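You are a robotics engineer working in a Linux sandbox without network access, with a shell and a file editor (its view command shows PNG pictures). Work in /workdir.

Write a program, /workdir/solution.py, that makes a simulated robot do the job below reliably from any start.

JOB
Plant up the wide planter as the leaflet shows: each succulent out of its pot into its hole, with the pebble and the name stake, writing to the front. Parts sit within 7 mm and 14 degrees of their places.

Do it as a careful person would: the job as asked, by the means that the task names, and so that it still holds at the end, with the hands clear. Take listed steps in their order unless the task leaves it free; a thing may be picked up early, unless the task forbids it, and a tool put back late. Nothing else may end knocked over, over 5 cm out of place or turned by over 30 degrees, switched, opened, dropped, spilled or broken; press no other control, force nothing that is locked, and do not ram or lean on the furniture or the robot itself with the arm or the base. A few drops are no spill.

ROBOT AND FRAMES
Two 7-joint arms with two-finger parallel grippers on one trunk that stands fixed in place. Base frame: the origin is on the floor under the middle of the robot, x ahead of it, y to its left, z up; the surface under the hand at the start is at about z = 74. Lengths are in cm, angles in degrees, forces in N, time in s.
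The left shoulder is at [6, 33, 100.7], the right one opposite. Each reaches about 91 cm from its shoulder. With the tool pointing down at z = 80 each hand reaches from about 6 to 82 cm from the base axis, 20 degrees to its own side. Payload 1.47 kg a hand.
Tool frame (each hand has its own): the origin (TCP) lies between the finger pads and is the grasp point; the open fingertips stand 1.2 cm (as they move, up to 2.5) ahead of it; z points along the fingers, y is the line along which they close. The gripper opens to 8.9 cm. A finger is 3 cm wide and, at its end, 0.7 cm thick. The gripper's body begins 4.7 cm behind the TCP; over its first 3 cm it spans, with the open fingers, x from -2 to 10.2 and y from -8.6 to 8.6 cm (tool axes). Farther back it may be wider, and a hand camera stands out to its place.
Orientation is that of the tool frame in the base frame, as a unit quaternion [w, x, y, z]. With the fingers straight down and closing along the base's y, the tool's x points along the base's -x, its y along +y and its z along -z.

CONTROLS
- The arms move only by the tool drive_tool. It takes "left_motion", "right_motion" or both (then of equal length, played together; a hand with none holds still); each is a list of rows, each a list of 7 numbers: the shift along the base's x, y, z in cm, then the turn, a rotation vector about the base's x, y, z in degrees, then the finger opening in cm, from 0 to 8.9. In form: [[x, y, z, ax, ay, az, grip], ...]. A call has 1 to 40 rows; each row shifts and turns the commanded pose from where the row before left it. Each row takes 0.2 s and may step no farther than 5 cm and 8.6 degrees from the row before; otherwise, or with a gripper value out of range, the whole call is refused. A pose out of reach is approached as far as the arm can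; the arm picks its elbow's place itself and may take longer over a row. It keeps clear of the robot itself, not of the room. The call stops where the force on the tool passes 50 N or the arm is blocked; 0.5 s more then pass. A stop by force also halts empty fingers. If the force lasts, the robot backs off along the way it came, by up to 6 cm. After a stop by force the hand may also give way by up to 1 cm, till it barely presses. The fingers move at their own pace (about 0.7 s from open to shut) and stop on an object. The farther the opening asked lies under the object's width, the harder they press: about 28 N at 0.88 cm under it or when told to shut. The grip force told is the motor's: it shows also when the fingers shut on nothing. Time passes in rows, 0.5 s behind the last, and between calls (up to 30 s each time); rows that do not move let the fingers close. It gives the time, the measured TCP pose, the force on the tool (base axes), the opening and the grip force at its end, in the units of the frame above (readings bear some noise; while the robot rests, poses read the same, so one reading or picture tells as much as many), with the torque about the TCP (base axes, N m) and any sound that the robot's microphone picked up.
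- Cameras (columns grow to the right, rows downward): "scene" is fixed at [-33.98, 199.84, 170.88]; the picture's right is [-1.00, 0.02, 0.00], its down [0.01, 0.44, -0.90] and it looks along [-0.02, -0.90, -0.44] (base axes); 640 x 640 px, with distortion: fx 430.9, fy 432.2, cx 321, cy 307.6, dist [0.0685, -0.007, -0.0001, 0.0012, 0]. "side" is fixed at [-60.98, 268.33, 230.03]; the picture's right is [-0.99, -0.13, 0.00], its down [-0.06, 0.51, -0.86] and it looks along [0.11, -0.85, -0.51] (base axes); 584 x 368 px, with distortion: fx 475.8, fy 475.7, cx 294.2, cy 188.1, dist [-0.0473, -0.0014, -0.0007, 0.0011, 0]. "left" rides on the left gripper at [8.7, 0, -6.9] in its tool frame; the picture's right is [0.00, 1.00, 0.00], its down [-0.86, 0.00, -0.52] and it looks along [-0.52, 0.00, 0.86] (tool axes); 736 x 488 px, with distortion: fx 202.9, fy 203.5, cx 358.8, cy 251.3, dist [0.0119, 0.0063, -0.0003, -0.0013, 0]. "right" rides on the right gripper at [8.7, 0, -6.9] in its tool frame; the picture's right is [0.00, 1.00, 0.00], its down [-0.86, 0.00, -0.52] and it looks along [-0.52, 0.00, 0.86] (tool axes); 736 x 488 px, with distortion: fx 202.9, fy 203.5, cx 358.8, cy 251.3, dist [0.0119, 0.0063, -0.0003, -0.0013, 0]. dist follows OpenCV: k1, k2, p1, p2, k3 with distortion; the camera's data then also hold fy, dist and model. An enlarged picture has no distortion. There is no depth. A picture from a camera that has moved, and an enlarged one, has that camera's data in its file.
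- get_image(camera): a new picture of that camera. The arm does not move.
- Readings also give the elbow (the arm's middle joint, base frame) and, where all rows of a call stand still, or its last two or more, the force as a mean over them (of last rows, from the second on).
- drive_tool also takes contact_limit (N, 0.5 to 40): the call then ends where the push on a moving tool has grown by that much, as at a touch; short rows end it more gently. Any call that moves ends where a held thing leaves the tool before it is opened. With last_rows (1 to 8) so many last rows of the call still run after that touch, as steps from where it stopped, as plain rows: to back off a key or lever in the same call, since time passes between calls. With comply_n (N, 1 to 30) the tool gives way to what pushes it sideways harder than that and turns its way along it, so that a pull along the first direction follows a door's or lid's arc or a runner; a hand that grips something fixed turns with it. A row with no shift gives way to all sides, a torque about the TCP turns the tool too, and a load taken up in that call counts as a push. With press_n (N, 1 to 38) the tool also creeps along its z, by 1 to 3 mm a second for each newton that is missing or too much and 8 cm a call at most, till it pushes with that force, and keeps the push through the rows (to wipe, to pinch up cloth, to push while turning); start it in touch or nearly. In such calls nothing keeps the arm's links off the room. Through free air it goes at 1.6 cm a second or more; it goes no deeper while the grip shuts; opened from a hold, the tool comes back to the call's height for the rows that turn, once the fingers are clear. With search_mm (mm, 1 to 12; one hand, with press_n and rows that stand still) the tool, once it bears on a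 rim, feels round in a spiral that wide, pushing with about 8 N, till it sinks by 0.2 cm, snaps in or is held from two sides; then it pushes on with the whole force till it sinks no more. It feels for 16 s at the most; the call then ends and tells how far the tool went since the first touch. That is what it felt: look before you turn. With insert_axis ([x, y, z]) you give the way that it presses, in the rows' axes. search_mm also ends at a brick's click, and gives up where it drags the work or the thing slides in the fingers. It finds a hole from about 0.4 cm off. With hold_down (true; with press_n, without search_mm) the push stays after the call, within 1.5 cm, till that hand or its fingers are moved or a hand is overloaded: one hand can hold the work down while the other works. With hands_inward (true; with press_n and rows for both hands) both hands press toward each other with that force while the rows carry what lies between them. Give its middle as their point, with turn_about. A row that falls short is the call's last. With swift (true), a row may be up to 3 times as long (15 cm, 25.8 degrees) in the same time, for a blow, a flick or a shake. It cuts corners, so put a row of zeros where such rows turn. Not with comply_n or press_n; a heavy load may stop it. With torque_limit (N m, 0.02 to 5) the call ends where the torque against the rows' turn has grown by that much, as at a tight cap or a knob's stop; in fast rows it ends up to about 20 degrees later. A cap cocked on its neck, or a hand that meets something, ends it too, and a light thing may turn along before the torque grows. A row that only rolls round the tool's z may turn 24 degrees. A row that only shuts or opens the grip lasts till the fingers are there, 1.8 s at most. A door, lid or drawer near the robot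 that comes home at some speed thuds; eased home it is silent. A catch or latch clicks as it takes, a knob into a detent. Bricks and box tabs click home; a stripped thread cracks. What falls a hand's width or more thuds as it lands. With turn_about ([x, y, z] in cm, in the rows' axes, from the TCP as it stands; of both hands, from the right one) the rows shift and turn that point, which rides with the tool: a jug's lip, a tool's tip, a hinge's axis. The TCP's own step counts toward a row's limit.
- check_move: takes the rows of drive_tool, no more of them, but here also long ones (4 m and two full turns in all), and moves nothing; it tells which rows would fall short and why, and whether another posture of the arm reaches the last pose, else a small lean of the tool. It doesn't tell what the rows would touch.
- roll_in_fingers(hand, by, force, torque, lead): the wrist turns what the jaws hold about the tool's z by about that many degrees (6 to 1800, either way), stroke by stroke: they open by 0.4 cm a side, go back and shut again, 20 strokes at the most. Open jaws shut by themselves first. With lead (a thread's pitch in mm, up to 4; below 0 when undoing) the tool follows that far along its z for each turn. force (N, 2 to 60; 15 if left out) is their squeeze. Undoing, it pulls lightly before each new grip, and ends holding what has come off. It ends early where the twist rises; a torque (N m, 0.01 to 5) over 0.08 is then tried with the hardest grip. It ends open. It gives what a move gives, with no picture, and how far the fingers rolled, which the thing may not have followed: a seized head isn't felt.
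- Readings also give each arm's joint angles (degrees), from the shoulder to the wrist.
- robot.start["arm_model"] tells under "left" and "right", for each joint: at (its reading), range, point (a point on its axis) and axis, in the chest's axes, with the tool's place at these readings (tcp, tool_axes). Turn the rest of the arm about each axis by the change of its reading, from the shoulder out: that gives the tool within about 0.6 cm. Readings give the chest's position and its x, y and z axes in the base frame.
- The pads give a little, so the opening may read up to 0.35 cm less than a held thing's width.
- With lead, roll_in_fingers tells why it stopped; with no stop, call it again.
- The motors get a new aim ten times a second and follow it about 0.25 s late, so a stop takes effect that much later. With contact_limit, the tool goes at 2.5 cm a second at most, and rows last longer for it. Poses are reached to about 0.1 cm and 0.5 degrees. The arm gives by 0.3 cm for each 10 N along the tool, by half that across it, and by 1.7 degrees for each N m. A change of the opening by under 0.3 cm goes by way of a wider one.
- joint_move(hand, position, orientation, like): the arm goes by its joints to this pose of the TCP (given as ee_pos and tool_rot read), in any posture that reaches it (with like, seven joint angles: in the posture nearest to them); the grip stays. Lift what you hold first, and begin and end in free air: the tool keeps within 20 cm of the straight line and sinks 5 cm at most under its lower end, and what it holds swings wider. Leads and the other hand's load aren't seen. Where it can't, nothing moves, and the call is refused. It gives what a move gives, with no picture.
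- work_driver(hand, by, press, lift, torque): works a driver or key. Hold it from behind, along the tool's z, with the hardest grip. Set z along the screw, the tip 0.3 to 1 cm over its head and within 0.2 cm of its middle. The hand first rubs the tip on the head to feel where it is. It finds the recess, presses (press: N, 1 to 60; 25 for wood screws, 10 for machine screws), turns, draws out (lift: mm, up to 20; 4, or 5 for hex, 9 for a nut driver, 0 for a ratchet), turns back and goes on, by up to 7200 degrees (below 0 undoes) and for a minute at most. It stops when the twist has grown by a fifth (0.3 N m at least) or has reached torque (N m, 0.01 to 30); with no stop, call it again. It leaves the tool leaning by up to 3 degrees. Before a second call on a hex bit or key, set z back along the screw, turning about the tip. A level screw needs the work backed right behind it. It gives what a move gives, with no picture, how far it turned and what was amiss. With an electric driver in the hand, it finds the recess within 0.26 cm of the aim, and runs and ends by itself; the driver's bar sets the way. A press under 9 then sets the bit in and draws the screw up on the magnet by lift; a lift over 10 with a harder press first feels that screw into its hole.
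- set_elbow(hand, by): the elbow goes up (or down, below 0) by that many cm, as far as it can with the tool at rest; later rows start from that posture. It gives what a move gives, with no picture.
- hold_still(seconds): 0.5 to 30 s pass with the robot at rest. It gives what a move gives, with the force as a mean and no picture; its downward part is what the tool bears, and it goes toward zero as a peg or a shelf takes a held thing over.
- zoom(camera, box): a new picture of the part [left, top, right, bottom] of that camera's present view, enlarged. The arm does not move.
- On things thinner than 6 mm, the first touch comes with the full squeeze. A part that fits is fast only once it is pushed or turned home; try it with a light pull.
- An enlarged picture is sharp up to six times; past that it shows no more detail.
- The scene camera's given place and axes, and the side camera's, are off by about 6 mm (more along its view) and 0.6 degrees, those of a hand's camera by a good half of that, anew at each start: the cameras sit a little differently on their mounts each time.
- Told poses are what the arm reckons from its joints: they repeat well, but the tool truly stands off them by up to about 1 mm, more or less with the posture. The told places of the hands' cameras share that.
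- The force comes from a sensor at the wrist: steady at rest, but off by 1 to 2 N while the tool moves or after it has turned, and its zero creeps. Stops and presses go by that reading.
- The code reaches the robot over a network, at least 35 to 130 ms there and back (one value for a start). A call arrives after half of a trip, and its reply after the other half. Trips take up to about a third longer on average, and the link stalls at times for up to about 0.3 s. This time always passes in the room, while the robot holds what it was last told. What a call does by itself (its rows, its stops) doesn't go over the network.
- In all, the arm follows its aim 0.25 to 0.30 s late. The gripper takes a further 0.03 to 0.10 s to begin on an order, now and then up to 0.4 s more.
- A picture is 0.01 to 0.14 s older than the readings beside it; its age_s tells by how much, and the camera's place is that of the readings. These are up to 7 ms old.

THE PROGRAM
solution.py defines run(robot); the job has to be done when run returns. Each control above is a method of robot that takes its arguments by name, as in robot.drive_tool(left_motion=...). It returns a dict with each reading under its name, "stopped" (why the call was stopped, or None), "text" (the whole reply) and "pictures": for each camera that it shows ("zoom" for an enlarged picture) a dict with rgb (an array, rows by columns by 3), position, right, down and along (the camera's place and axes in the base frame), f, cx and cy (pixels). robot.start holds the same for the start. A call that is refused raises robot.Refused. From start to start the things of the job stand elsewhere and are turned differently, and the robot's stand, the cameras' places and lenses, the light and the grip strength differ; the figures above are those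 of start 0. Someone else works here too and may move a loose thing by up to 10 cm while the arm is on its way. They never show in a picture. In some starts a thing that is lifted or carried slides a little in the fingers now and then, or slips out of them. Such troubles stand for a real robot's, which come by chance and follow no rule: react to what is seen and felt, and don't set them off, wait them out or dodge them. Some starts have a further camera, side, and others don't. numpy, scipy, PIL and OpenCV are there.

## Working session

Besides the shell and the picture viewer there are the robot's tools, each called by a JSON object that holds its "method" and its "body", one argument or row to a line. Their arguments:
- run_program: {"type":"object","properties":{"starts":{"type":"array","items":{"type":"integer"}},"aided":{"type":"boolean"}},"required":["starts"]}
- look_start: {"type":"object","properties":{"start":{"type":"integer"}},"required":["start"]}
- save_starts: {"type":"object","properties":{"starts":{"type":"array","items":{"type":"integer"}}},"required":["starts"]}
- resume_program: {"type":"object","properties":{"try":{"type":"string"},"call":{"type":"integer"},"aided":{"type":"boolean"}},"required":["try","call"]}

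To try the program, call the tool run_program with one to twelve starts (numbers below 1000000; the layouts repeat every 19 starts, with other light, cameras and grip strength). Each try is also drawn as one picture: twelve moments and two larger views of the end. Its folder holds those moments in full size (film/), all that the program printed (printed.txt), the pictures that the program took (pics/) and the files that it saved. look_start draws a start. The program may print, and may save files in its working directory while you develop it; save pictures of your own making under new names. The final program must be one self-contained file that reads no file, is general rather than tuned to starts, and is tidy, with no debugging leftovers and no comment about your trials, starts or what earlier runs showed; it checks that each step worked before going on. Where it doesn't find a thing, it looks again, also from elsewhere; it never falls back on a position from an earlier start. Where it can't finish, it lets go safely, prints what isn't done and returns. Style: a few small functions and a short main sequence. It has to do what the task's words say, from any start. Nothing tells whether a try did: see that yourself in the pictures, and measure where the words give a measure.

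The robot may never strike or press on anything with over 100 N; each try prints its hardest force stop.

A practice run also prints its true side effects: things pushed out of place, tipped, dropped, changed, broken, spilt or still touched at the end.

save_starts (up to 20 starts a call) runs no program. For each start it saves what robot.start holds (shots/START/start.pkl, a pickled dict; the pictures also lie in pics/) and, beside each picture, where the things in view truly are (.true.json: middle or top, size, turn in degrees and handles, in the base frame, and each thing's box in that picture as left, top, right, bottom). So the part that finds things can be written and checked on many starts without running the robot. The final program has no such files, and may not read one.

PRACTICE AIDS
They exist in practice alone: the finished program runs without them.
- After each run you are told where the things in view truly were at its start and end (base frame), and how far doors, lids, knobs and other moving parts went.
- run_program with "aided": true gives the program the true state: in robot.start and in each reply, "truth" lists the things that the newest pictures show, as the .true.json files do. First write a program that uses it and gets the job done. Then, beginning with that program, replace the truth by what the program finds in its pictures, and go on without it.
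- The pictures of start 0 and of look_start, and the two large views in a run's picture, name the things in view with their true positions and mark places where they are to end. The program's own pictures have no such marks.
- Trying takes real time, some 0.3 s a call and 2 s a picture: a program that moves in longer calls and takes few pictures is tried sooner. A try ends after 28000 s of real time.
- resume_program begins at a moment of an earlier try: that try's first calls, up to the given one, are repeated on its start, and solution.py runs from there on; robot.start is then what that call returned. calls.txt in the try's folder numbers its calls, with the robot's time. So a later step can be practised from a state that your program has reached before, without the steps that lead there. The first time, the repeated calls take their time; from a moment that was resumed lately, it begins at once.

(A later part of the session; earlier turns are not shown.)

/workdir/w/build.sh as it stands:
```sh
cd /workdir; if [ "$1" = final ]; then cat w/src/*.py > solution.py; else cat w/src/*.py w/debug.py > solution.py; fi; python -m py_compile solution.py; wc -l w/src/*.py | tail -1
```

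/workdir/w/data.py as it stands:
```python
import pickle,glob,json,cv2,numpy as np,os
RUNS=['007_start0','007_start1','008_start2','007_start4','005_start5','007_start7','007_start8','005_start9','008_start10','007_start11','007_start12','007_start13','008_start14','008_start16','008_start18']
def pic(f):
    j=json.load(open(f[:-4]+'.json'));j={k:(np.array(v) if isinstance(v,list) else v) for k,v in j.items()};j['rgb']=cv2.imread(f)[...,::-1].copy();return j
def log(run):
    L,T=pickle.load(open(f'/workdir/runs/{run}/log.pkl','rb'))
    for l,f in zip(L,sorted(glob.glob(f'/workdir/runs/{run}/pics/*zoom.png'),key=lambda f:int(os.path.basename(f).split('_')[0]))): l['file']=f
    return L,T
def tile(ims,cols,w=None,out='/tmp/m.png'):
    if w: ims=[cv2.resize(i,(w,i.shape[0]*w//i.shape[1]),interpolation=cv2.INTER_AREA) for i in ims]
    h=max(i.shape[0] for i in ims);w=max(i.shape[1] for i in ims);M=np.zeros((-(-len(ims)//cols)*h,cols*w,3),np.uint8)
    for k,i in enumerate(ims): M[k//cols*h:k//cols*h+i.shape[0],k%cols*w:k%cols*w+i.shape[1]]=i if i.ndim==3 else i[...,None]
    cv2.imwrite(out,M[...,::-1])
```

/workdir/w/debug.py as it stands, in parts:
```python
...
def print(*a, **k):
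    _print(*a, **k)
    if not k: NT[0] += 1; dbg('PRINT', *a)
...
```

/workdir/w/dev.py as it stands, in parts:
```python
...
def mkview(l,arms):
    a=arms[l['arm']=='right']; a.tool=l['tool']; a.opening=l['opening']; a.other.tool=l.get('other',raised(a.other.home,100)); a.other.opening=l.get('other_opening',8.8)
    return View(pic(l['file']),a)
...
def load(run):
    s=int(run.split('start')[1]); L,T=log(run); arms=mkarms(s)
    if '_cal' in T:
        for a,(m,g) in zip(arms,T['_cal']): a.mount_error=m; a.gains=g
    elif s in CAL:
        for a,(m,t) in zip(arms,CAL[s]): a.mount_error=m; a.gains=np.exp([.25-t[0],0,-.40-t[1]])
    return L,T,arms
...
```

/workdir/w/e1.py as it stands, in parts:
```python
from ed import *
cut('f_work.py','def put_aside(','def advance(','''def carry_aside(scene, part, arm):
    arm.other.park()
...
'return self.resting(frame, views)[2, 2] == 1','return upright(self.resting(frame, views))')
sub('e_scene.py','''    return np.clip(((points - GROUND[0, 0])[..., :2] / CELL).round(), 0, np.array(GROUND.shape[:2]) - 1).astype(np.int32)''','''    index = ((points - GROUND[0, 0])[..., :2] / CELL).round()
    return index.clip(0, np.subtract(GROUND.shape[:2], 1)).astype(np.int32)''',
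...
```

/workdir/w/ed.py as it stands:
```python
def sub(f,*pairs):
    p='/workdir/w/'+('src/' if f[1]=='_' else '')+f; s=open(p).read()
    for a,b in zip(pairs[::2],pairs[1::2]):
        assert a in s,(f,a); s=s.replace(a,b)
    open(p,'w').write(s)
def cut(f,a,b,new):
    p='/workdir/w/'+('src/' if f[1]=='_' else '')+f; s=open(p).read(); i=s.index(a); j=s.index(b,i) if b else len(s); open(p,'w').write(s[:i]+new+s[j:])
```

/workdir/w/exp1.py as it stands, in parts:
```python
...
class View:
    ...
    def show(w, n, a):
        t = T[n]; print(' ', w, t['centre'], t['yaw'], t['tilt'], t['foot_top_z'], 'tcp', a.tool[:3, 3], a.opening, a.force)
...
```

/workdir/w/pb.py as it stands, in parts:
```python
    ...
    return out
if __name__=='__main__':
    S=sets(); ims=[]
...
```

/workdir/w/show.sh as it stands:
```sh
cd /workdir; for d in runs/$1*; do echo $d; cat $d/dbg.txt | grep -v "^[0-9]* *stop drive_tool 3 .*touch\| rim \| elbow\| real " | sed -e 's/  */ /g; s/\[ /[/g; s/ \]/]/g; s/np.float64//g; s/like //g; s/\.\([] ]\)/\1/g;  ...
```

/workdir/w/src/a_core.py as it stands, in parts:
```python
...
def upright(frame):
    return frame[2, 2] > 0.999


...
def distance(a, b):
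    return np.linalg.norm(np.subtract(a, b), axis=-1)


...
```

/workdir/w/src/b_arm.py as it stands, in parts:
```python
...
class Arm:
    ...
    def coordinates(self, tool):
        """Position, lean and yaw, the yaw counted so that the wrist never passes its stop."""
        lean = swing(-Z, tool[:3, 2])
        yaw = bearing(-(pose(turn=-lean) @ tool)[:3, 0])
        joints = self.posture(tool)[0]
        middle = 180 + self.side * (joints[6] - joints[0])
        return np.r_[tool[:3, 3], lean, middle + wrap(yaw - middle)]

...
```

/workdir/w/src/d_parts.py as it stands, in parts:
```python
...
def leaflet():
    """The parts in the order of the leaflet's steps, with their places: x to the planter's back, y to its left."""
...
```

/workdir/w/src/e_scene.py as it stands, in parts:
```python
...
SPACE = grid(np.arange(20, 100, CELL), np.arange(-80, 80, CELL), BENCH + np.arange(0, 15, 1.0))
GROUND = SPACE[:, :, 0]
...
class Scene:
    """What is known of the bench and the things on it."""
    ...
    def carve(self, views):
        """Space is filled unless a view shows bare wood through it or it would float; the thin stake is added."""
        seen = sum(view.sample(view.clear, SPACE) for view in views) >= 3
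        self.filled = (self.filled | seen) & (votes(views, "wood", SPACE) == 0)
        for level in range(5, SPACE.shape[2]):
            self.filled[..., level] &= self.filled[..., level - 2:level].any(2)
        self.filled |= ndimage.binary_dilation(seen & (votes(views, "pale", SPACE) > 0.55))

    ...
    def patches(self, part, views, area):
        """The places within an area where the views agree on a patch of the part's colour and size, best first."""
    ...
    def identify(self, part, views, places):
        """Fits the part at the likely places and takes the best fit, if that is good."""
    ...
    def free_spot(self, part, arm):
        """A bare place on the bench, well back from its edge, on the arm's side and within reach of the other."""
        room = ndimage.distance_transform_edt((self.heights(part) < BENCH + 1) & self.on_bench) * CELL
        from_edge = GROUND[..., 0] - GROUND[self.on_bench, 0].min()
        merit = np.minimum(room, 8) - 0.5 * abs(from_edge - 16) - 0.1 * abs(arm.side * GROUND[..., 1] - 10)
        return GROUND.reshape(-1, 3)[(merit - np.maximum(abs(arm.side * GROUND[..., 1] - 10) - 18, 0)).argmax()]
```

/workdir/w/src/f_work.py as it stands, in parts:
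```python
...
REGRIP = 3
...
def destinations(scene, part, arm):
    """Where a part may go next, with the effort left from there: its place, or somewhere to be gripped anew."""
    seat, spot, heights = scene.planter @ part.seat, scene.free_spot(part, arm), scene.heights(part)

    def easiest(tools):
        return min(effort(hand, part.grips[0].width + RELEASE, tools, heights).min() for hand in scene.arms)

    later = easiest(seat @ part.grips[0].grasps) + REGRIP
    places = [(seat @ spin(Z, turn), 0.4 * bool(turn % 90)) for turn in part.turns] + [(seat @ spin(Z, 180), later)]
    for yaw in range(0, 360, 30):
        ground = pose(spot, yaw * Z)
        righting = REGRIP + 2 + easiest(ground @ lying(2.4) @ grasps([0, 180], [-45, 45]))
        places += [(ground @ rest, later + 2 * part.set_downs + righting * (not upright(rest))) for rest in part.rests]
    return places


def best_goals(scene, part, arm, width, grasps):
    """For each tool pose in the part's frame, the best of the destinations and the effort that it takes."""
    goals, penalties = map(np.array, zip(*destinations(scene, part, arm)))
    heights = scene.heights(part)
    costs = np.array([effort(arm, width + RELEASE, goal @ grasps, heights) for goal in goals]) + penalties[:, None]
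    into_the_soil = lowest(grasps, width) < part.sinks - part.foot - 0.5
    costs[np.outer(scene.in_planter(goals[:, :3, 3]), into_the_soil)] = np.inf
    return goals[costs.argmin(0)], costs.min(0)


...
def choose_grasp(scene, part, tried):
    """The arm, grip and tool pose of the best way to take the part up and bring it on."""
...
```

{"method": "run_program", "body": {
  "starts": [123,127,132]
}}

```text
start 123: the program ran to its end; ended at 862 s after 438 calls; force stops 0; side effects: none; picture: runs/034_start123/film.png
truly, at the start (base frame, cm): white ghost plant middle [74.0, 20.7, 79.4], turned -90.0 degrees; coppertone sedum middle [82.3, 22.8, 78.2], turned 51.0 degrees; purple aeonium middle [56.6, 20.1, 78.2], turned -156.0 degrees; dwarf aloe middle [62.1, 28.1, 78.6], turned 42.0 degrees; pink echeveria middle [53.0, -44.4, 76.3], turned 85.0 degrees; blue chalk senecio middle [67.8, -59.0, 78.5], turned -83.0 degrees; golden sedum middle [54.7, -51.4, 76.1], turned -7.0 degrees; name stake middle [65.2, -49.5, 79.7], turned -90.0 degrees; river pebble middle [65.0, -43.0, 76.0], turned -90.0 degrees; golden sedum nursery pot middle [65.0, -34.5, 77.8], turned -90.0 degrees; three-pot board middle [69.5, -41.5, 75.7], turned -90.0 degrees; dwarf aloe nursery pot middle [65.0, 11.5, 77.8], turned -90.0 degrees; blue chalk senecio nursery pot middle [74.0, -43.5, 77.8], turned -90.0 degrees; pink echeveria nursery pot middle [74.0, -34.5, 77.8], turned -90.0 degrees; purple aeonium nursery pot middle [65.0, 20.5, 77.8], turned -90.0 degrees; wide planter middle [69.5, -11.5, 77.9], turned -90.0 degrees
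truly, at the end (base frame, cm): white ghost plant middle [69.7, -18.9, 80.4], turned -178.0 degrees; coppertone sedum middle [62.6, -15.2, 80.4], turned 91.0 degrees; purple aeonium middle [76.3, -15.1, 80.4], turned -179.0 degrees; dwarf aloe middle [69.5, -11.3, 80.8], turned 90.0 degrees; pink echeveria middle [63.2, -7.9, 80.4], turned -89.0 degrees; blue chalk senecio middle [76.4, -7.9, 80.7], turned 1.0 degrees; golden sedum middle [69.5, -4.4, 80.4], turned 3.0 degrees; name stake middle [80.1, -11.4, 82.4], turned -90.0 degrees; river pebble middle [58.8, -11.3, 81.2], turned -45.0 degrees; golden sedum nursery pot middle [65.0, -34.5, 77.8], turned -90.0 degrees
golden sedum: the right hand was stopped on its way up
All parts are in place.

start 127: the program crashed; ended at 187 s after 100 calls; force stops 0; side effects: none; picture: runs/034_start127/film.png
truly, at the start (base frame, cm): white ghost plant middle [63.9, 40.9, 79.4], turned -90.0 degrees; coppertone sedum middle [71.0, 35.5, 78.2], turned 165.0 degrees; purple aeonium middle [55.1, 52.1, 76.3], turned 172.0 degrees; dwarf aloe middle [46.9, 35.7, 78.6], turned 129.0 degrees; pink echeveria middle [43.0, -32.5, 76.3], turned 80.0 degrees; blue chalk senecio middle [61.9, -37.1, 78.5], turned -56.0 degrees; golden sedum middle [46.7, -13.9, 78.2], turned 78.0 degrees; name stake middle [55.2, -29.5, 79.7], turned -90.0 degrees; river pebble middle [53.1, -24.5, 76.0], turned 174.0 degrees; golden sedum nursery pot middle [55.0, -14.5, 77.8], turned -90.0 degrees; pink echeveria nursery pot middle [64.0, -14.5, 77.8], turned -90.0 degrees; three-pot board middle [59.5, -21.5, 75.7], turned -90.0 degrees; blue chalk senecio nursery pot middle [64.0, -23.5, 77.8], turned -90.0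 degrees; dwarf aloe nursery pot middle [54.9, 31.7, 77.8], turned -90.0 degrees; wide planter middle [59.5, 8.5, 77.9], turned -90.0 degrees; purple aeonium nursery pot middle [54.9, 40.7, 77.8], turned -90.0 degrees
truly, at the end (base frame, cm): white ghost plant middle [63.9, 40.9, 79.4], turned -90.0 degrees; coppertone sedum middle [71.0, 35.5, 78.2], turned 165.0 degrees; purple aeonium middle [55.1, 52.1, 76.3], turned 172.0 degrees; dwarf aloe middle [46.9, 35.7, 78.6], turned 129.0 degrees; pink echeveria middle [43.0, -32.5, 76.3], turned 80.0 degrees; blue chalk senecio middle [61.9, -37.1, 78.5], turned -56.0 degrees; golden sedum middle [46.7, -13.9, 78.2], turned 78.0 degrees; name stake middle [55.2, -29.5, 79.7], turned -90.0 degrees; river pebble middle [53.1, -24.5, 76.0], turned 174.0 degrees; purple aeonium nursery pot middle [54.9, 40.7, 77.8], turned -90.0 degrees; white ghost plant nursery pot middle [63.9, 40.7, 77.8], turned -90.0 degrees; four-pot board middle [59.4, 36.2, 75.1], turned -90.0 degrees; dwarf aloe nursery pot middle [54.9, 31.7, 77.8], turned -90.0 degrees; coppertone sedum nursery pot middle [63.9, 31.7, 77.8], turned -90.0 degrees; green t-shirt middle [73.8, 58.4, 77.2], its own corners (two of the hem, then the upper outer ends) [[65.9, 58.0, 74.1], [73.1, 58.8, 74.1], [78.7, 48.6, 74.1], [68.3, 66.1, 74.1]], the middle of its top edge [82.2, 56.2, 74.5], 20% lying open; greenhouse pane board middle [55.0, 38.0, 57.0], turned -90.0 degrees
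each
purple aeonium: it is out of reach
Traceback (most recent call last):
  File "solution.py", line 1250, in run
    try: _run(P())
         ~~~~^^^^^
  File "solution.py", line 1168, in run
    plant_up(scene)
    ~~~~~~~~^^^^^^^
  File "solution.py", line 1160, in plant_up
    attempt(part.name, advance, scene, part, tried)
    ~~~~~~~^^^^^^^^^^^^^^^^^^^^^^^^^^^^^^^^^^^^^^^^
  File "solution.py", line 27, in attempt
    step(*arguments)
    ~~~~^^^^^^^^^^^^
  File "solution.py", line 1142, in advance
    scene.find(part)
    ~~~~~~~~~~^^^^^^
  File "solution.py", line 905, in find
    if part.frame is not None and self.find_near(part, part.frame[:3, 3]):
                                  ~~~~~~~~~~~~~~^^^^^^^^^^^^^^^^^^^^^^^^^
  File "solution.py", line 1191, in g
    try: r = f(*a, **k)
             ~^^^^^^^^^
  File "solution.py", line 880, in find_near
    views.append(arm.look(point, offset, 13))
                 ~~~~~~~~^^^^^^^^^^^^^^^^^^^
  File "solution.py", line 371, in look
    self.travel(self.viewpoint(target, target + carry(spin(Z, bearing(target - self.shoulder)), offset)))
    ~~~~~~~~~~~^^^^^^^^^^^^^^^^^^^^^^^^^^^^^^^^^^^^^^^^^^^^^^^^^^^^^^^^^^^^^^^^^^^^^^^^^^^^^^^^^^^^^^^^^^
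  File "solution.py", line 326, in travel
    if not (all(self.swing_to(tool) for tool in self.route(self.aloft(goal)))
            ~~~^^^^^^^^^^^^^^^^^^^^^^^^^^^^^^^^^^^^^^^^^^^^^^^^^^^^^^^^^^^^^^
  File "solution.py", line 326, in <genexpr>
    if not (all(self.swing_to(tool) for tool in self.route(self.aloft(goal)))
                ~~~~~~~~~~~~~^^^^^^
  File "solution.py", line 306, in swing_to
    return not self.call(self.robot.joint_move, hand=self.name, position=goal[:3, 3].tolist(),
               ~~~~~~~~~^^^^^^^^^^^^^^^^^^^^^^^^^^^^^^^^^^^^^^^^^^^^^^^^^^^^^^^^^^^^^^^^^^^^^^
  File "solution.py", line 208, in call
    reply = control(**arguments)
  File "solution.py", line 1234, in f
    if time.time() - t0 > LIMIT[0] or NT[0] > LIMIT[1]: raise SystemError('abort')
                                                        ^^^^^^^^^^^^^^^^^^^^^^^^^^
SystemError: abort

start 132: the program crashed; ended at 181 s after 102 calls; force stops 0; side effects: none; picture: runs/034_start132/film.png
truly, at the start (base frame, cm): white ghost plant middle [64.0, 25.7, 79.4], turned -90.0 degrees; coppertone sedum middle [72.9, 20.2, 78.2], turned -96.0 degrees; purple aeonium middle [56.2, 34.1, 78.2], turned 162.0 degrees; dwarf aloe middle [48.0, 16.5, 78.6], turned 145.0 degrees; pink echeveria middle [72.2, -42.7, 78.2], turned 165.0 degrees; blue chalk senecio middle [72.8, -26.7, 78.5], turned 74.0 degrees; golden sedum middle [63.0, -46.3, 79.1], turned -24.0 degrees; name stake middle [55.2, -44.5, 79.7], turned -90.0 degrees; river pebble middle [55.0, -38.0, 76.0], turned -90.0 degrees; dwarf aloe nursery pot middle [55.0, 16.5, 77.8], turned -90.0 degrees; purple aeonium nursery pot middle [55.0, 25.5, 77.8], turned -90.0 degrees; coppertone sedum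 nursery pot middle [64.0, 16.5, 77.8], turned -90.0 degrees; four-pot board middle [59.5, 21.0, 75.1], turned -90.0 degrees; wide planter middle [59.5, -6.5, 77.9], turned -90.0 degrees; white ghost plant nursery pot middle [64.0, 25.5, 77.8], turned -90.0 degrees
truly, at the end (base frame, cm): white ghost plant middle [64.0, 25.7, 79.4], turned -90.0 degrees; coppertone sedum middle [72.9, 20.2, 78.2], turned -96.0 degrees; purple aeonium middle [56.2, 34.1, 78.2], turned 162.0 degrees; dwarf aloe middle [48.0, 16.5, 78.6], turned 145.0 degrees; pink echeveria middle [72.2, -42.7, 78.2], turned 165.0 degrees; blue chalk senecio middle [72.8, -26.7, 78.5], turned 74.0 degrees; golden sedum middle [63.0, -46.3, 79.1], turned -24.0 degrees; name stake middle [55.2, -44.5, 79.7], turned -90.0 degrees; river pebble middle [55.0, -38.0, 76.0], turned -90.0 degrees; dwarf aloe nursery pot middle [55.0, 16.5, 77.8], turned -90.0 degrees; purple aeonium nursery pot middle [55.0, 25.5, 77.8], turned -90.0 degrees; coppertone sedum nursery pot middle [64.0, 16.5, 77.8], turned -90.0 degrees; white ghost plant nursery pot middle [64.0, 25.5, 77.8], turned -90.0 degrees; four-pot board middle [59.5, 21.0, 75.1], turned -90.0 degrees; wide planter middle [59.5, -6.5, 77.9], turned -90.0 degrees; green t-shirt middle [73.8, 43.4, 77.2], its own corners (two of the hem, then the upper outer ends) [[65.9, 42.9, 74.1], [73.1, 43.8, 74.1], [78.7, 33.6, 74.1], [68.3, 51.1, 74.1]], the middle of its top edge [82.2, 41.2, 74.5], 20% lying open
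each
purple aeonium: it is out of reach
Traceback (most recent call last):
  File "solution.py", line 1250, in run
    try: _run(P())
         ~~~~^^^^^
  File "solution.py", line 1168, in run
    plant_up(scene)
    ~~~~~~~~^^^^^^^
  File "solution.py", line 1160, in plant_up
    attempt(part.name, advance, scene, part, tried)
    ~~~~~~~^^^^^^^^^^^^^^^^^^^^^^^^^^^^^^^^^^^^^^^^
  File "solution.py", line 27, in attempt
    step(*arguments)
    ~~~~^^^^^^^^^^^^
  File "solution.py", line 1142, in advance
    scene.find(part)
    ~~~~~~~~~~^^^^^^
  File "solution.py", line 905, in find
    if part.frame is not None and self.find_near(part, part.frame[:3, 3]):
                                  ~~~~~~~~~~~~~~^^^^^^^^^^^^^^^^^^^^^^^^^
  File "solution.py", line 1191, in g
    try: r = f(*a, **k)
             ~^^^^^^^^^
  File "solution.py", line 880, in find_near
    views.append(arm.look(point, offset, 13))
                 ~~~~~~~~^^^^^^^^^^^^^^^^^^^
  File "solution.py", line 371, in look
    self.travel(self.viewpoint(target, target + carry(spin(Z, bearing(target - self.shoulder)), offset)))
    ~~~~~~~~~~~^^^^^^^^^^^^^^^^^^^^^^^^^^^^^^^^^^^^^^^^^^^^^^^^^^^^^^^^^^^^^^^^^^^^^^^^^^^^^^^^^^^^^^^^^^
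  File "solution.py", line 326, in travel
    if not (all(self.swing_to(tool) for tool in self.route(self.aloft(goal)))
            ~~~^^^^^^^^^^^^^^^^^^^^^^^^^^^^^^^^^^^^^^^^^^^^^^^^^^^^^^^^^^^^^^
  File "solution.py", line 326, in <genexpr>
    if not (all(self.swing_to(tool) for tool in self.route(self.aloft(goal)))
                ~~~~~~~~~~~~~^^^^^^
  File "solution.py", line 306, in swing_to
    return not self.call(self.robot.joint_move, hand=self.name, position=goal[:3, 3].tolist(),
               ~~~~~~~~~^^^^^^^^^^^^^^^^^^^^^^^^^^^^^^^^^^^^^^^^^^^^^^^^^^^^^^^^^^^^^^^^^^^^^^
  File "solution.py", line 208, in call
    reply = control(**arguments)
  File "solution.py", line 1234, in f
    if time.time() - t0 > LIMIT[0] or NT[0] > LIMIT[1]: raise SystemError('abort')
                                                        ^^^^^^^^^^^^^^^^^^^^^^^^^^
SystemError: abort
```

```bash
cd /workdir/w; sh show.sh 034 | sed 's/ grasp \(.\)[a-z]* [0-9.]* \[[^]]*\]/ \1/; s/goal \[[^]]*\]/goal/g; s/ok:\(.\) \[[^]]*\] \[[^]]*\]/ok:\1/g'
```

```text
runs/034_start123
6 survey ends [(52.0), (-73.5)] [array([.97, 1 , 1.07]), array([.96, 1 , 1.07])]
14 planter [69.48 -11.49] -.02
 4.9 4.918 PURPLE [56.49 20.05 80.49] tilt 0 1.8 r [.37] cov .59 19 gripped 5.04 goal [.37] in ok:p
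 6.0 6.026 BLUE C [68.05 -59.02 80.46] tilt 0 1.8 r [.47] cov .64 27 gripped 4.35 goal [.96] in ok:b
 2.8 2.834 WHITE [74.08 20.49 81.99] tilt 0 1.05 l [.19] cov .52 35 gripped 4.77 goal [3.17]
 4.1 4.139 WHITE [46.21 9.84 80.55] tilt 0 1.8 r [0] cov .45 40 gripped 4.41 goal [.15] in ok:w
 5.1 5.147 DWARF [62.22 28.11 80.67] tilt 0 1.8 l [.8] cov .71 48 gripped 4.45 goal [1.45] insert False [-.08 .06 5.4]
52 held 14.0 [45.69 9.44 84.17] tilt 32 slid [.12 -.09 .74] [-4 -2 -10] 4.28 goal [1.7] in ok:d
 10.8 10.859 GOLDEN [52.25 -51.03 76.7] tilt 82 1.8 r [6.29] cov .78 60 stop drive_tool 3 [51.66, -51.04, 78.01] ): touch  gripped 4.35
60 stop drive_tool None [51.66, -51.07, 87.54] ): the held thing left the tool 
60 PRINT golden sedum: the right hand was stopped on its way up
 10.1 10.164 GOLDEN [50.48 -51.45 76.79] tilt 84 1.8 r [.84] cov .78 65 gripped 4.24 goal [6.51]
 5.6 5.669 GOLDEN [46.69 -10.21 80.5] tilt 0 1.8 r [.08] cov .78 70 gripped 4.24 goal [.57] in ok:g
 .0 -.0 .077 NAME S not at [73 21 84] 1.8
 .3 2.2 2.281 writing .0575
81 NAME S [65.49 -49.53 83.3] tilt 4 1.8 r [1.25] cov .88 82 gripped 4.41 goal [1.13] in writing .0405 ok:n
 -.0 -.089 RIVER not at [73 21 84] 1.8
 2.4 2.493 RIVER [65.04 -43.07 76.01] tilt 0 1.8 r [.01] cov .84 94 gripped 2.36 goal [2.41] in ok:r
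 5.1 5.1101 COPPER [82.61 22.69 80.72] tilt 0 1.8 l [1.11] cov .50 102 gripped 4.28 goal [.98] in ok:c
 9.8 9.8109 PINK E [50.68 -43.92 76.88] tilt 81 1.8 r [3.09] cov .72 110 gripped 4.96 goal [2.95] in ok:p ok:p ok:b ok:w ok:d ok:g writing .1457 ok:n ok:r ok:c ok:p
117 PRINT All parts are in place.
runs/034_start127
6 survey ends [(68.5), (-52.5)] [array([1.02, 1 , .96]), array([1.02, 1 , .98])]
14 planter [59.54 8.35] .27
 8.6 8.618 PURPLE [55.25 54.6 76.74] tilt 82 1.8
18 PRINT purple aeonium: it is out of reach
 8.1 8.122 PURPLE [55.21 54.67 76.5] tilt 84 1.8
22 PRINT purple aeonium: it is out of reach
 8.1 8.126 PURPLE [55.32 54.64 76.52] tilt 84 1.8
26 PRINT purple aeonium: it is out of reach
 9.0 9.030 PURPLE [55.29 54.62 76.51] tilt 84 1.8
30 PRINT purple aeonium: it is out of reach
 8.3 8.334 PURPLE [55.22 54.61 76.41] tilt 85 1.8
34 PRINT purple aeonium: it is out of reach
 8.1 8.138 PURPLE [55.21 54.64 76.31] tilt 87 1.8
38 PRINT purple aeonium: it is out of reach
 8.2 8.242 PURPLE [55.19 54.68 76.66] tilt 83 1.8
42 PRINT purple aeonium: it is out of reach
 9.2 9.246 PURPLE [55.29 54.6 76.58] tilt 83 1.8
46 PRINT purple aeonium: it is out of reach
runs/034_start132
6 survey ends [(55.0), (-68.0)] [array([.99, 1 , 1.02]), array([.96, 1 , 1.05])]
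14 planter [59.37 -6.4] .45
 5.1 5.118 PURPLE [55.96 34.31 80.59] tilt 0 1.8
18 PRINT purple aeonium: it is out of reach
 5.1 5.122 PURPLE [55.91 34.28 80.66] tilt 0 1.8
22 PRINT purple aeonium: it is out of reach
 5.1 5.126 PURPLE [55.92 34.25 80.65] tilt 0 1.8
26 PRINT purple aeonium: it is out of reach
 5.1 5.130 PURPLE [55.94 34.28 80.59] tilt 0 1.8
30 PRINT purple aeonium: it is out of reach
 5.1 5.134 PURPLE [55.96 34.27 80.61] tilt 0 1.8
34 PRINT purple aeonium: it is out of reach
 5.1 5.138 PURPLE [55.94 34.28 80.59] tilt 0 1.8
38 PRINT purple aeonium: it is out of reach
 5.1 5.142 PURPLE [55.94 34.27 80.66] tilt 0 1.8
42 PRINT purple aeonium: it is out of reach
 5.1 5.146 PURPLE [55.93 34.27 80.61] tilt 0 1.8
46 PRINT purple aeonium: it is out of reach
```

```bash
cd /workdir/w; cat > rp.py <<'E'
# replay the planner on a logged run: rp(run, index after the four views)
from dev import *
def rp(run,i):
    L,T,arms=load(run); s=Scene.__new__(Scene); s.arms=arms; s.planter=T['_planter']; s.parts=leaflet(); c=s.planter[:3,3]
    s.on_bench=(GROUND[...,0]>29)&(abs(GROUND[...,1]-c[1])<61); s.filled=np.ones(SPACE.shape[:3],bool)
    s.carve([mkview(l,arms) for l in L[:14]]); p=next(p for p in s.parts if p.name==L[i-1]['part']); vs=[mkview(l,arms) for l in L[i-4:i]]
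    for q in s.parts[:s.parts.index(p)]: q.done=True
    s.carve(vs); assert s.identify(p,vs,s.patches(p,vs,distance(GROUND[...,:2],L[i-1]['F'][:2,3])<9)[:3])
    for a in arms: a.bench_end=a.side*max(52,a.side*c[1]+61); a.tool=a.home; a.back=c[0]+20
    return s,p
if __name__=='__main__':
    s,p=rp(sys.argv[1],int(sys.argv[2]))
    print([np.isnan([c for _,c in destinations(s,p,a)]).sum() for a in s.arms],[s.free_spot(p,a) for a in s.arms])
    a,g,t=choose_grasp(s,p,[]); print(a.name,a.coordinates(t))
E
python rp.py 034_start132 18 2>&1 | (head -1; tail -1); python - <<'E'
from ed import *
sub('f_work.py','''        places += [(ground @ rest, later + 2 * part.set_downs + righting * (not upright(rest))) for rest in part.rests]''','''        places += [(ground @ rest, later if upright(rest) else later + righting) for rest in part.rests]''',
'part.grips[0].grasps) + REGRIP\n','part.grips[0].grasps) + REGRIP + 2 * part.set_downs\n')
E
python rp.py 034_start132 18; python rp.py 034_start127 18; sh build.sh
```

```text
/workdir/w/src/f_work.py:42: RuntimeWarning: invalid value encountered in scalar multiply
left [ 55.84  34.55  81.51 -17.81  -9.1    0.   117.06]
[np.int64(0), np.int64(0)] [array([43.5,  7. , 74. ]), array([ 45.5, -22.5,  74. ])]
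left [ 55.84  34.55  81.51 -17.81  -9.1    0.   117.06]
[np.int64(0), np.int64(0)] [array([45.5, 24. , 74. ]), array([43. , -4.5, 74. ])]
left [54.81 50.97 77.83  3.22  0.6  -0.   82.71]
 1175 total
```

```bash
cd /workdir/w; python - <<'E'
from ed import *
sub('f_work.py','REGRIP + 2 * part.set_downs\n','REGRIP\n','''    for yaw in range(0, 360, 30):
        ground''','''    later += 2 * part.set_downs
    for yaw in range(0, 360, 30):
        ground''')
cut('e_scene.py','        merit = np.minimum(room',None,'''        aside = abs(arm.side * GROUND[..., 1] - 7.5)
        merit = np.minimum(room, 8) - 0.5 * abs(from_edge - 16) - np.maximum(0.1 * aside, aside - 13.5)
        return GROUND.reshape(-1, 3)[merit.argmax()]
''')
E
python rp.py 034_start127 18; sh build.sh; cat > sh2.sh <<'E'
sh /workdir/w/show.sh $1 | sed 's/ grasp \(.\)[a-z]* [0-9.]* \[[^]]*\]/ \1/; s/goal \[[^]]*\]/goal/g; s/ok:\(.\) \[[^]]*\] \[[^]]*\]/ok:\1/g; s/\[array.*//'
E
```

```text
[np.int64(0), np.int64(0)] [array([44.5, 22.5, 74. ]), array([43. , -4.5, 74. ])]
left [54.81 50.97 77.83  3.22  0.6  -0.   82.71]
 1177 total
```

{"method": "run_program", "body": {
  "starts": [146,151,115]
}}

```text
start 146: the program crashed; ended at 753 s after 387 calls; force stops 0; side effects: none; picture: runs/035_start146/film.png
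truly, at the start (base frame, cm): white ghost plant middle [63.9, 40.8, 79.4], turned -90.0 degrees; coppertone sedum middle [71.0, 35.4, 78.2], turned 165.0 degrees; purple aeonium middle [55.1, 52.1, 76.3], turned 172.0 degrees; dwarf aloe middle [46.9, 35.7, 78.6], turned 129.0 degrees; pink echeveria middle [43.0, -32.5, 76.3], turned 80.0 degrees; blue chalk senecio middle [61.9, -37.1, 78.5], turned -56.0 degrees; golden sedum middle [46.7, -14.0, 78.2], turned 78.0 degrees; name stake middle [55.2, -29.5, 79.7], turned -90.0 degrees; river pebble middle [53.1, -24.5, 76.0], turned 174.0 degrees; golden sedum nursery pot middle [55.0, -14.5, 77.8], turned -90.0 degrees; dwarf aloe nursery pot middle [54.9, 31.7, 77.8], turned -90.0 degrees; pink echeveria nursery pot middle [64.0, -14.5, 77.8], turned -90.0 degrees; wide planter middle [59.5, 8.5, 77.9], turned -90.0 degrees; three-pot board middle [59.5, -21.5, 75.7], turned -90.0 degrees; blue chalk senecio nursery pot middle [64.0, -23.5, 77.8], turned -90.0 degrees; purple aeonium nursery pot middle [54.9, 40.7, 77.8], turned -90.0 degrees
truly, at the end (base frame, cm): white ghost plant middle [59.5, 1.5, 80.4], turned -88.0 degrees; coppertone sedum middle [71.0, 35.4, 78.2], turned 165.0 degrees; purple aeonium middle [66.2, 5.3, 80.4], turned -90.0 degrees; dwarf aloe middle [59.4, 8.6, 80.8], turned 89.0 degrees; pink echeveria middle [43.0, -32.5, 76.3], turned 80.0 degrees; blue chalk senecio middle [66.1, 12.3, 80.7], turned 92.0 degrees; golden sedum middle [59.3, 15.9, 80.4], turned 1.0 degrees; name stake middle [63.4, -5.0, 74.1], turned -64.0 degrees; river pebble middle [53.1, -24.5, 76.0], turned 174.0 degrees; pink echeveria nursery pot middle [64.0, -14.5, 77.8], turned -90.0 degrees;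 blue chalk senecio nursery pot middle [64.0, -23.5, 77.8], turned -90.0 degrees; three-pot board middle [59.5, -21.5, 75.7], turned -90.0 degrees; golden sedum nursery pot middle [55.0, -14.5, 77.8], turned -90.0 degrees; wide planter middle [59.5, 8.5, 77.9], turned -90.0 degrees; purple aeonium nursery pot middle [54.9, 40.7, 77.8], turned -90.0 degrees; dwarf aloe nursery pot middle [54.9, 31.7, 77.8], turned -90.0 degrees
of reach
name stake: it is out of reach
Traceback (most recent call last):
  File "solution.py", line 1252, in run
    try: _run(P())
         ~~~~^^^^^
  File "solution.py", line 1170, in run
    plant_up(scene)
    ~~~~~~~~^^^^^^^
  File "solution.py", line 1162, in plant_up
    attempt(part.name, advance, scene, part, tried)
    ~~~~~~~^^^^^^^^^^^^^^^^^^^^^^^^^^^^^^^^^^^^^^^^
  File "solution.py", line 27, in attempt
    step(*arguments)
    ~~~~^^^^^^^^^^^^
  File "solution.py", line 1144, in advance
    scene.find(part)
    ~~~~~~~~~~^^^^^^
  File "solution.py", line 905, in find
    if part.frame is not None and self.find_near(part, part.frame[:3, 3]):
                                  ~~~~~~~~~~~~~~^^^^^^^^^^^^^^^^^^^^^^^^^
  File "solution.py", line 1193, in g
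    try: r = f(*a, **k)
             ~^^^^^^^^^
  File "solution.py", line 880, in find_near
    views.append(arm.look(point, offset, 13))
                 ~~~~~~~~^^^^^^^^^^^^^^^^^^^
  File "solution.py", line 371, in look
    self.travel(self.viewpoint(target, target + carry(spin(Z, bearing(target - self.shoulder)), offset)))
    ~~~~~~~~~~~^^^^^^^^^^^^^^^^^^^^^^^^^^^^^^^^^^^^^^^^^^^^^^^^^^^^^^^^^^^^^^^^^^^^^^^^^^^^^^^^^^^^^^^^^^
  File "solution.py", line 326, in travel
    if not (all(self.swing_to(tool) for tool in self.route(self.aloft(goal)))
            ~~~^^^^^^^^^^^^^^^^^^^^^^^^^^^^^^^^^^^^^^^^^^^^^^^^^^^^^^^^^^^^^^
  File "solution.py", line 326, in <genexpr>
    if not (all(self.swing_to(tool) for tool in self.route(self.aloft(goal)))
                ~~~~~~~~~~~~~^^^^^^
  File "solution.py", line 306, in swing_to
    return not self.call(self.robot.joint_move, hand=self.name, position=goal[:3, 3].tolist(),
               ~~~~~~~~~^^^^^^^^^^^^^^^^^^^^^^^^^^^^^^^^^^^^^^^^^^^^^^^^^^^^^^^^^^^^^^^^^^^^^^
  File "solution.py", line 208, in call
    reply = control(**arguments)
  File "solution.py", line 1236, in f
    if time.time() - t0 > LIMIT[0] or NT[0] > LIMIT[1]: raise SystemError('abort')
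                                                        ^^^^^^^^^^^^^^^^^^^^^^^^^^
SystemError: abort

start 151: the program ran to its end; ended at 625 s after 324 calls; force stops 0; side effects: none; picture: runs/035_start151/film.png
truly, at the start (base frame, cm): white ghost plant middle [64.0, 25.7, 79.4], turned -90.0 degrees; coppertone sedum middle [72.9, 20.2, 78.2], turned -96.0 degrees; purple aeonium middle [56.2, 34.1, 78.2], turned 162.0 degrees; dwarf aloe middle [48.0, 16.5, 78.6], turned 145.0 degrees; pink echeveria middle [72.2, -42.7, 78.2], turned 166.0 degrees; blue chalk senecio middle [72.8, -26.7, 78.5], turned 74.0 degrees; golden sedum middle [63.0, -46.2, 79.1], turned -24.0 degrees; name stake middle [55.2, -44.5, 79.7], turned -90.0 degrees; river pebble middle [55.0, -38.0, 76.0], turned -90.0 degrees; golden sedum nursery pot middle [55.0, -29.5, 77.8], turned -90.0 degrees; blue chalk senecio nursery pot middle [64.0, -38.5, 77.8], turned -90.0 degrees; three-pot board middle [59.5, -36.5, 75.7], turned -90.0 degrees; pink echeveria nursery pot middle [64.0, -29.5, 77.8], turned -90.0 degrees; dwarf aloe nursery pot middle [55.0, 16.5, 77.8], turned -90.0 degrees; purple aeonium nursery pot middle [55.0, 25.5, 77.8], turned -90.0 degrees; wide planter middle [59.5, -6.5, 77.9], turned -90.0 degrees
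truly, at the end (base frame, cm): white ghost plant middle [59.2, -13.8, 80.4], turned -90.0 degrees; coppertone sedum middle [53.1, -10.0, 80.4], turned -88.0 degrees; purple aeonium middle [66.4, -10.0, 80.4], turned 180.0 degrees; dwarf aloe middle [59.4, -6.3, 80.8], turned 180.0 degrees; pink echeveria middle [53.1, -3.0, 80.4], turned -176.0 degrees; blue chalk senecio middle [66.2, -3.0, 80.7], turned 91.0 degrees; golden sedum middle [59.3, 0.7, 80.4], turned 1.0 degrees; name stake middle [70.4, -6.6, 82.4], turned -90.0 degrees; river pebble middle [48.8, -6.6, 81.2], turned 29.0 degrees; golden sedum nursery pot middle [55.0, -29.5, 77.8], turned -90.0 degrees; purple aeonium nursery pot middle [55.2, 25.5, 77.8], turned -90.0 degrees; three-pot board middle [59.5, -36.5, 75.7], turned -90.0 degrees; blue chalk senecio nursery pot middle [64.0, -38.5, 77.8], turned -90.0 degrees; dwarf aloe nursery pot middle [55.2, 16.5, 77.8], turned -90.0 degrees; pink echeveria nursery pot middle [64.0, -29.5, 77.8], turned -90.0 degrees; white ghost plant nursery pot middle [64.1, 25.4, 77.8], turned -90.0 degrees
All parts are in place.

start 115: the program ran to its end; ended at 811 s after 432 calls; force stops 0; side effects: none; picture: runs/035_start115/film.png
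truly, at the start (base frame, cm): white ghost plant middle [63.1, 34.7, 79.4], turned -91.0 degrees; coppertone sedum middle [71.3, 30.2, 78.2], turned -180.0 degrees; purple aeonium middle [52.3, 44.1, 78.2], turned 83.0 degrees; dwarf aloe middle [43.1, 18.6, 76.1], turned -62.0 degrees; pink echeveria middle [44.4, -30.8, 76.2], turned 14.0 degrees; blue chalk senecio middle [61.0, -42.1, 78.5], turned 28.0 degrees; golden sedum middle [73.0, -22.0, 78.2], turned 20.0 degrees; name stake middle [55.2, -34.5, 79.7], turned -90.0 degrees; river pebble middle [55.0, -28.0, 76.0], turned -90.0 degrees; dwarf aloe nursery pot middle [54.0, 25.7, 77.8], turned -91.0 degrees; wide planter middle [59.5, 3.5, 77.9], turned -90.0 degrees; coppertone sedum nursery pot middle [63.0, 25.5, 77.8], turned -91.0 degrees; purple aeonium nursery pot middle [54.2, 34.7, 77.8], turned -91.0 degrees; four-pot board middle [58.6, 30.1, 75.1], turned -91.0 degrees; white ghost plant nursery pot middle [63.2, 34.5, 77.8], turned -91.0 degrees; golden sedum nursery pot middle [55.0, -19.5, 77.8], turned -90.0 degrees
truly, at the end (base frame, cm): white ghost plant middle [59.4, -3.7, 80.4], turned 1.0 degrees; coppertone sedum middle [52.7, 0.1, 80.4], turned 90.0 degrees; purple aeonium middle [66.0, -0.4, 80.4], turned 92.0 degrees; dwarf aloe middle [59.7, 3.5, 80.8], turned -89.0 degrees; pink echeveria middle [53.2, 7.0, 80.4], turned -178.0 degrees; blue chalk senecio middle [65.9, 7.3, 80.7], turned -179.0 degrees; golden sedum middle [59.5, 10.7, 80.4], turned 1.0 degrees; name stake middle [70.0, 3.5, 82.4], turned -90.0 degrees; river pebble middle [49.0, 3.5, 81.2], turned -29.0 degrees; purple aeonium nursery pot middle [54.2, 34.7, 77.8], turned -91.0 degrees; dwarf aloe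 nursery pot middle [54.0, 25.7, 77.8], turned -91.0 degrees; golden sedum nursery pot middle [55.0, -19.5, 77.8], turned -90.0 degrees; four-pot board middle [58.6, 30.1, 75.1], turned -91.0 degrees; white ghost plant nursery pot middle [63.2, 34.5, 77.8], turned -91.0 degrees; three-pot board middle [59.5, -26.5, 75.7], turned -90.0 degrees; blue chalk senecio nursery pot middle [64.0, -28.5, 77.8], turned -90.0 degrees
dwarf aloe: the right hand was stopped on its way
dwarf aloe: the right hand was stopped on its way
All parts are in place.
```

```bash
cd /workdir/w; sh sh2.sh 035
```

```text
runs/035_start115
6 survey ends [(65.0), (-58.0)] 
14 planter [59.4 3.56] .2
 5.1 5.118 PURPLE [52.34 44.32 80.63] tilt 0 1.8 l [.08] cov .62 19 gripped 5.16 goal [.16] in ok:p
 4.8 4.826 BLUE C [60.85 -42.03 80.55] tilt 0 1.8 r [.33] cov .67 27 gripped 4.29 goal [.47] in ok:b
 3.5 3.534 WHITE [63.11 34.56 82.02] tilt 0 1.05 goal [3.6] l [0] cov .53 35 gripped 4.29 goal [.14] in ok:w
 10.4 10.442 DWARF [41.05 17.56 76.23] tilt 88 1.8 r [3.64] cov .81 43 gripped 4.03 goal [1.2]
43 REFUSED joint_move it found no way there; nothing moved
43 REFUSED joint_move it found no way there; nothing moved
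43 REFUSED joint_move it found no way there; nothing moved
43 stop drive_tool None [48.54, 11.16, 96.24] [' row 6 (row 6: joint 7 at its end (1 is at the shoulder); short by .3 cm and 2.0 degrees)']
43 PRINT dwarf aloe: the right hand was stopped on its way
43 REFUSED joint_move it found no way there; nothing moved
43 REFUSED joint_move it found no way there; nothing moved
43 stop drive_tool None [48.41, 10.78, 96.28] [' row 1 (row 1: joint 7 at its end (1 is at the shoulder); short by 2.3 cm and 5.0 degrees)']
43 PRINT dwarf aloe: the right hand was stopped on its way
47 DWARF not at [48.25 10.88 79] 1.8
53 survey ends [(78.0), (-58.0)] 
 9.8 9.857 DWARF [34.41 10.81 76.34] tilt 86 1.8 r [3.34] cov .79 58 gripped 4.03 goal [1.19]
58 REFUSED joint_move it found no way there; nothing moved in seated dwarf False [265.47 76.8 -478.4] [0] seated dwarf False [-.68 3.33 -8.6] [.31] seated dwarf False [1.59 3.44 -13.05] [.2]
 9.2 9.263 DWARF [55.73 3.18 83.65] tilt 62 1.8 seated dwarf False [6.24 8.93 -25.62] [.27] r [1.3] cov .55 68 gripped 5.39
71 held 15.1 [37.53 -7.55 85.15] tilt 8 slid [-.18 -.23 -.57] [-3 -23 -3] 4.87 goal [1.15] in ok:d
 5.3 5.378 GOLDEN [73.07 -21.78 80.58] tilt 0 1.8 r [.1] cov .71 79 gripped 4.23 goal [.61] in ok:g
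 .5 1.8 1.8 1.886 writing .0550
86 NAME S [55.29 -34.38 83.36] tilt 4 1.8 r [.58] cov .79 87 gripped 4.41 goal [1.28] in writing .0235 ok:n
 1.6 1.694 RIVER [54.93 -27.91 76.05] tilt 0 1.8 r [.33] cov .55 95 gripped 2.41 goal [1.63] in ok:r
 5.2 5.2102 COPPER [71.12 30.42 80.67] tilt 0 1.8 l [.11] cov .57 103 gripped 4.32 goal [.03] in ok:c
 9.1 9.1110 PINK E [41.95 -31.54 76.83] tilt 81 1.8 r [2.08] cov .73 111 gripped 5.25 goal [6.19] in ok:p ok:p ok:b ok:w ok:d ok:g writing .1410 ok:n ok:r ok:c ok:p
118 PRINT All parts are in place.
runs/035_start146
6 survey ends [(71.5), (-52.5)] 
14 planter [59.44 8.59] .76
 8.1 8.118 PURPLE [55.19 54.69 76.33] tilt 86 1.8 l [.2] cov .55 19 gripped 4.24 goal [8.59]
 5.1 5.123 PURPLE [37.93 7.29 80.52] tilt 0 1.8 l [.08] cov .72 24 gripped 5.16 goal [.08] in ok:p
 5.0 5.031 BLUE C [61.95 -37.05 80.56] tilt 0 1.8 r [.33] cov .66 32 gripped 4.48 goal [.88] in ok:b
 3.2 3.239 WHITE [63.86 40.68 82.01] tilt 0 1.05 l [0] cov .60 40 gripped 4.52 goal [.02] in ok:w
 5.7 5.747 DWARF [46.95 35.61 80.75] tilt 0 1.8 l [0] cov .56 48 gripped 4.36 goal [.62] insert False [-.04 -.05 4.9]
52 held 15.3 [37.75 7.54 85.08] tilt 14 slid [.16 .18 -.17] [-8 -11 13] 4.0 goal [2.17] in ok:d
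 5.8 5.859 GOLDEN [46.68 -13.89 80.64] tilt 0 1.8 l [0] cov .67 60 gripped 4.44 goal [0] in ok:g
 .2 1.6 1.6 1.667 writing .0682
67 NAME S [55.39 -29.53 83.35] tilt 3 1.8 r [1.8] cov .61 68 gripped 4.4 goal [1.34]
68 stop joint_move None [62.42, -10.43, 97.99] ld thing left the tool 
68 PRINT name stake: the right hand was stopped on its way
 2.5 2.5 .6 2.572 writing .2122
72 NAME S [66.67 -3.5 74.16] tilt 90 1.8 goal [11.38] l [51.5] cov .46 73 stop drive_tool 4 [60.99, -6.22, 84.51] : touch 
73 PRINT name stake: the fingers met something
 .6 .0 1.0 1.077 NAME S not at [66.67 -3.5 74.16] 1.8
83 survey ends [(71.5), (-52.5)] 
 -.1 -.187 NAME S not at [52.5 -24.5 76] 1.8
 .0 .0 -.0 .091 NAME S not at [90.5 38.5 78] 1.8
 .0 .4 .2 .495 NAME S not at [82.5 19.5 78] 1.8
101 survey ends [(78.0), (-52.5)] 
 -.1 -.1105 NAME S not at [53 -24.5 76] 1.8
 .8 1.5 1.5109 writing -.1512
109 NAME S [92.65 -.09 75.7] tilt 80 1.8
109 PRINT name stake: it is out of reach
 .6 1.1 1.0 1.1113 writing -.1010
113 NAME S [90.28 -.6 76.8] tilt 83 1.8
113 PRINT name stake: it is out of reach
 .8 1.0 1.3 1.3117 writing -.2075
117 NAME S [92.24 .05 75.89] tilt 79 1.8
117 PRINT name stake: it is out of reach
 .7 .8 1.1 1.1121 writing -.0921
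121 NAME S [91.73 -.15 76.39] tilt 77 1.8
121 PRINT name stake: it is out of reach
 .7 .7 1.1 1.1125 writing -.1303
125 NAME S [91.66 -.08 76.13] tilt 83 1.8
125 PRINT name stake: it is out of reach
 .6 .6 1.2 1.2129 writing -.1283
129 NAME S [91.88 -.03 76.01] tilt 84 1.8
129 PRINT name stake: it is out of reach
runs/035_start151
6 survey ends [(54.5), (-67.0)] 
14 planter [59.44 -6.59] .01
 4.9 4.918 PURPLE [56.14 34.22 80.58] tilt 0 1.8 l [.33] cov .78 19 gripped 4.79 goal [.45] in ok:p
 6.5 .0 6.526 BLUE C [72.65 -26.63 80.54] tilt 0 1.8 r [.1] cov .66 27 gripped 4.46 goal [.15] in ok:b
 3.4 3.434 WHITE [64.03 25.4 81.92] tilt 0 1.05 l [.08] cov .68 35 gripped 4.75 goal [.58] in ok:w
 5.8 5.842 DWARF [48.03 16.44 80.48] tilt 0 1.8 r [.27] cov .55 43 gripped 4.21 goal [.23] in ok:d
 5.2 5.250 GOLDEN [63.16 -46.34 81.56] tilt 0 1.05 r [0] cov .77 51 gripped 4.43 goal [.07] in ok:g
 .1 1.5 1.558 writing .0463
58 NAME S [55.31 -44.44 83.3] tilt 3 1.8 r [.05] cov .91 59 gripped 4.39 goal [.95] in writing .0383 ok:n
 2.1 2.166 RIVER [54.92 -38.06 75.97] tilt 0 1.8 r [.17] cov .91 67 gripped 2.41 goal [2.39] in ok:r
 4.9 4.974 COPPER [72.73 20.09 80.55] tilt 0 1.8 l [.34] cov .65 75 gripped 4.32 goal [.08] in ok:c
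 5.8 5.882 PINK E [72.04 -42.53 80.5] tilt 0 1.8 r [.08] cov .82 83 gripped 5.18 goal [1.13] in ok:p ok:p ok:b ok:w ok:d ok:g writing .1952 ok:n ok:r ok:c ok:p
90 PRINT All parts are in place.
```

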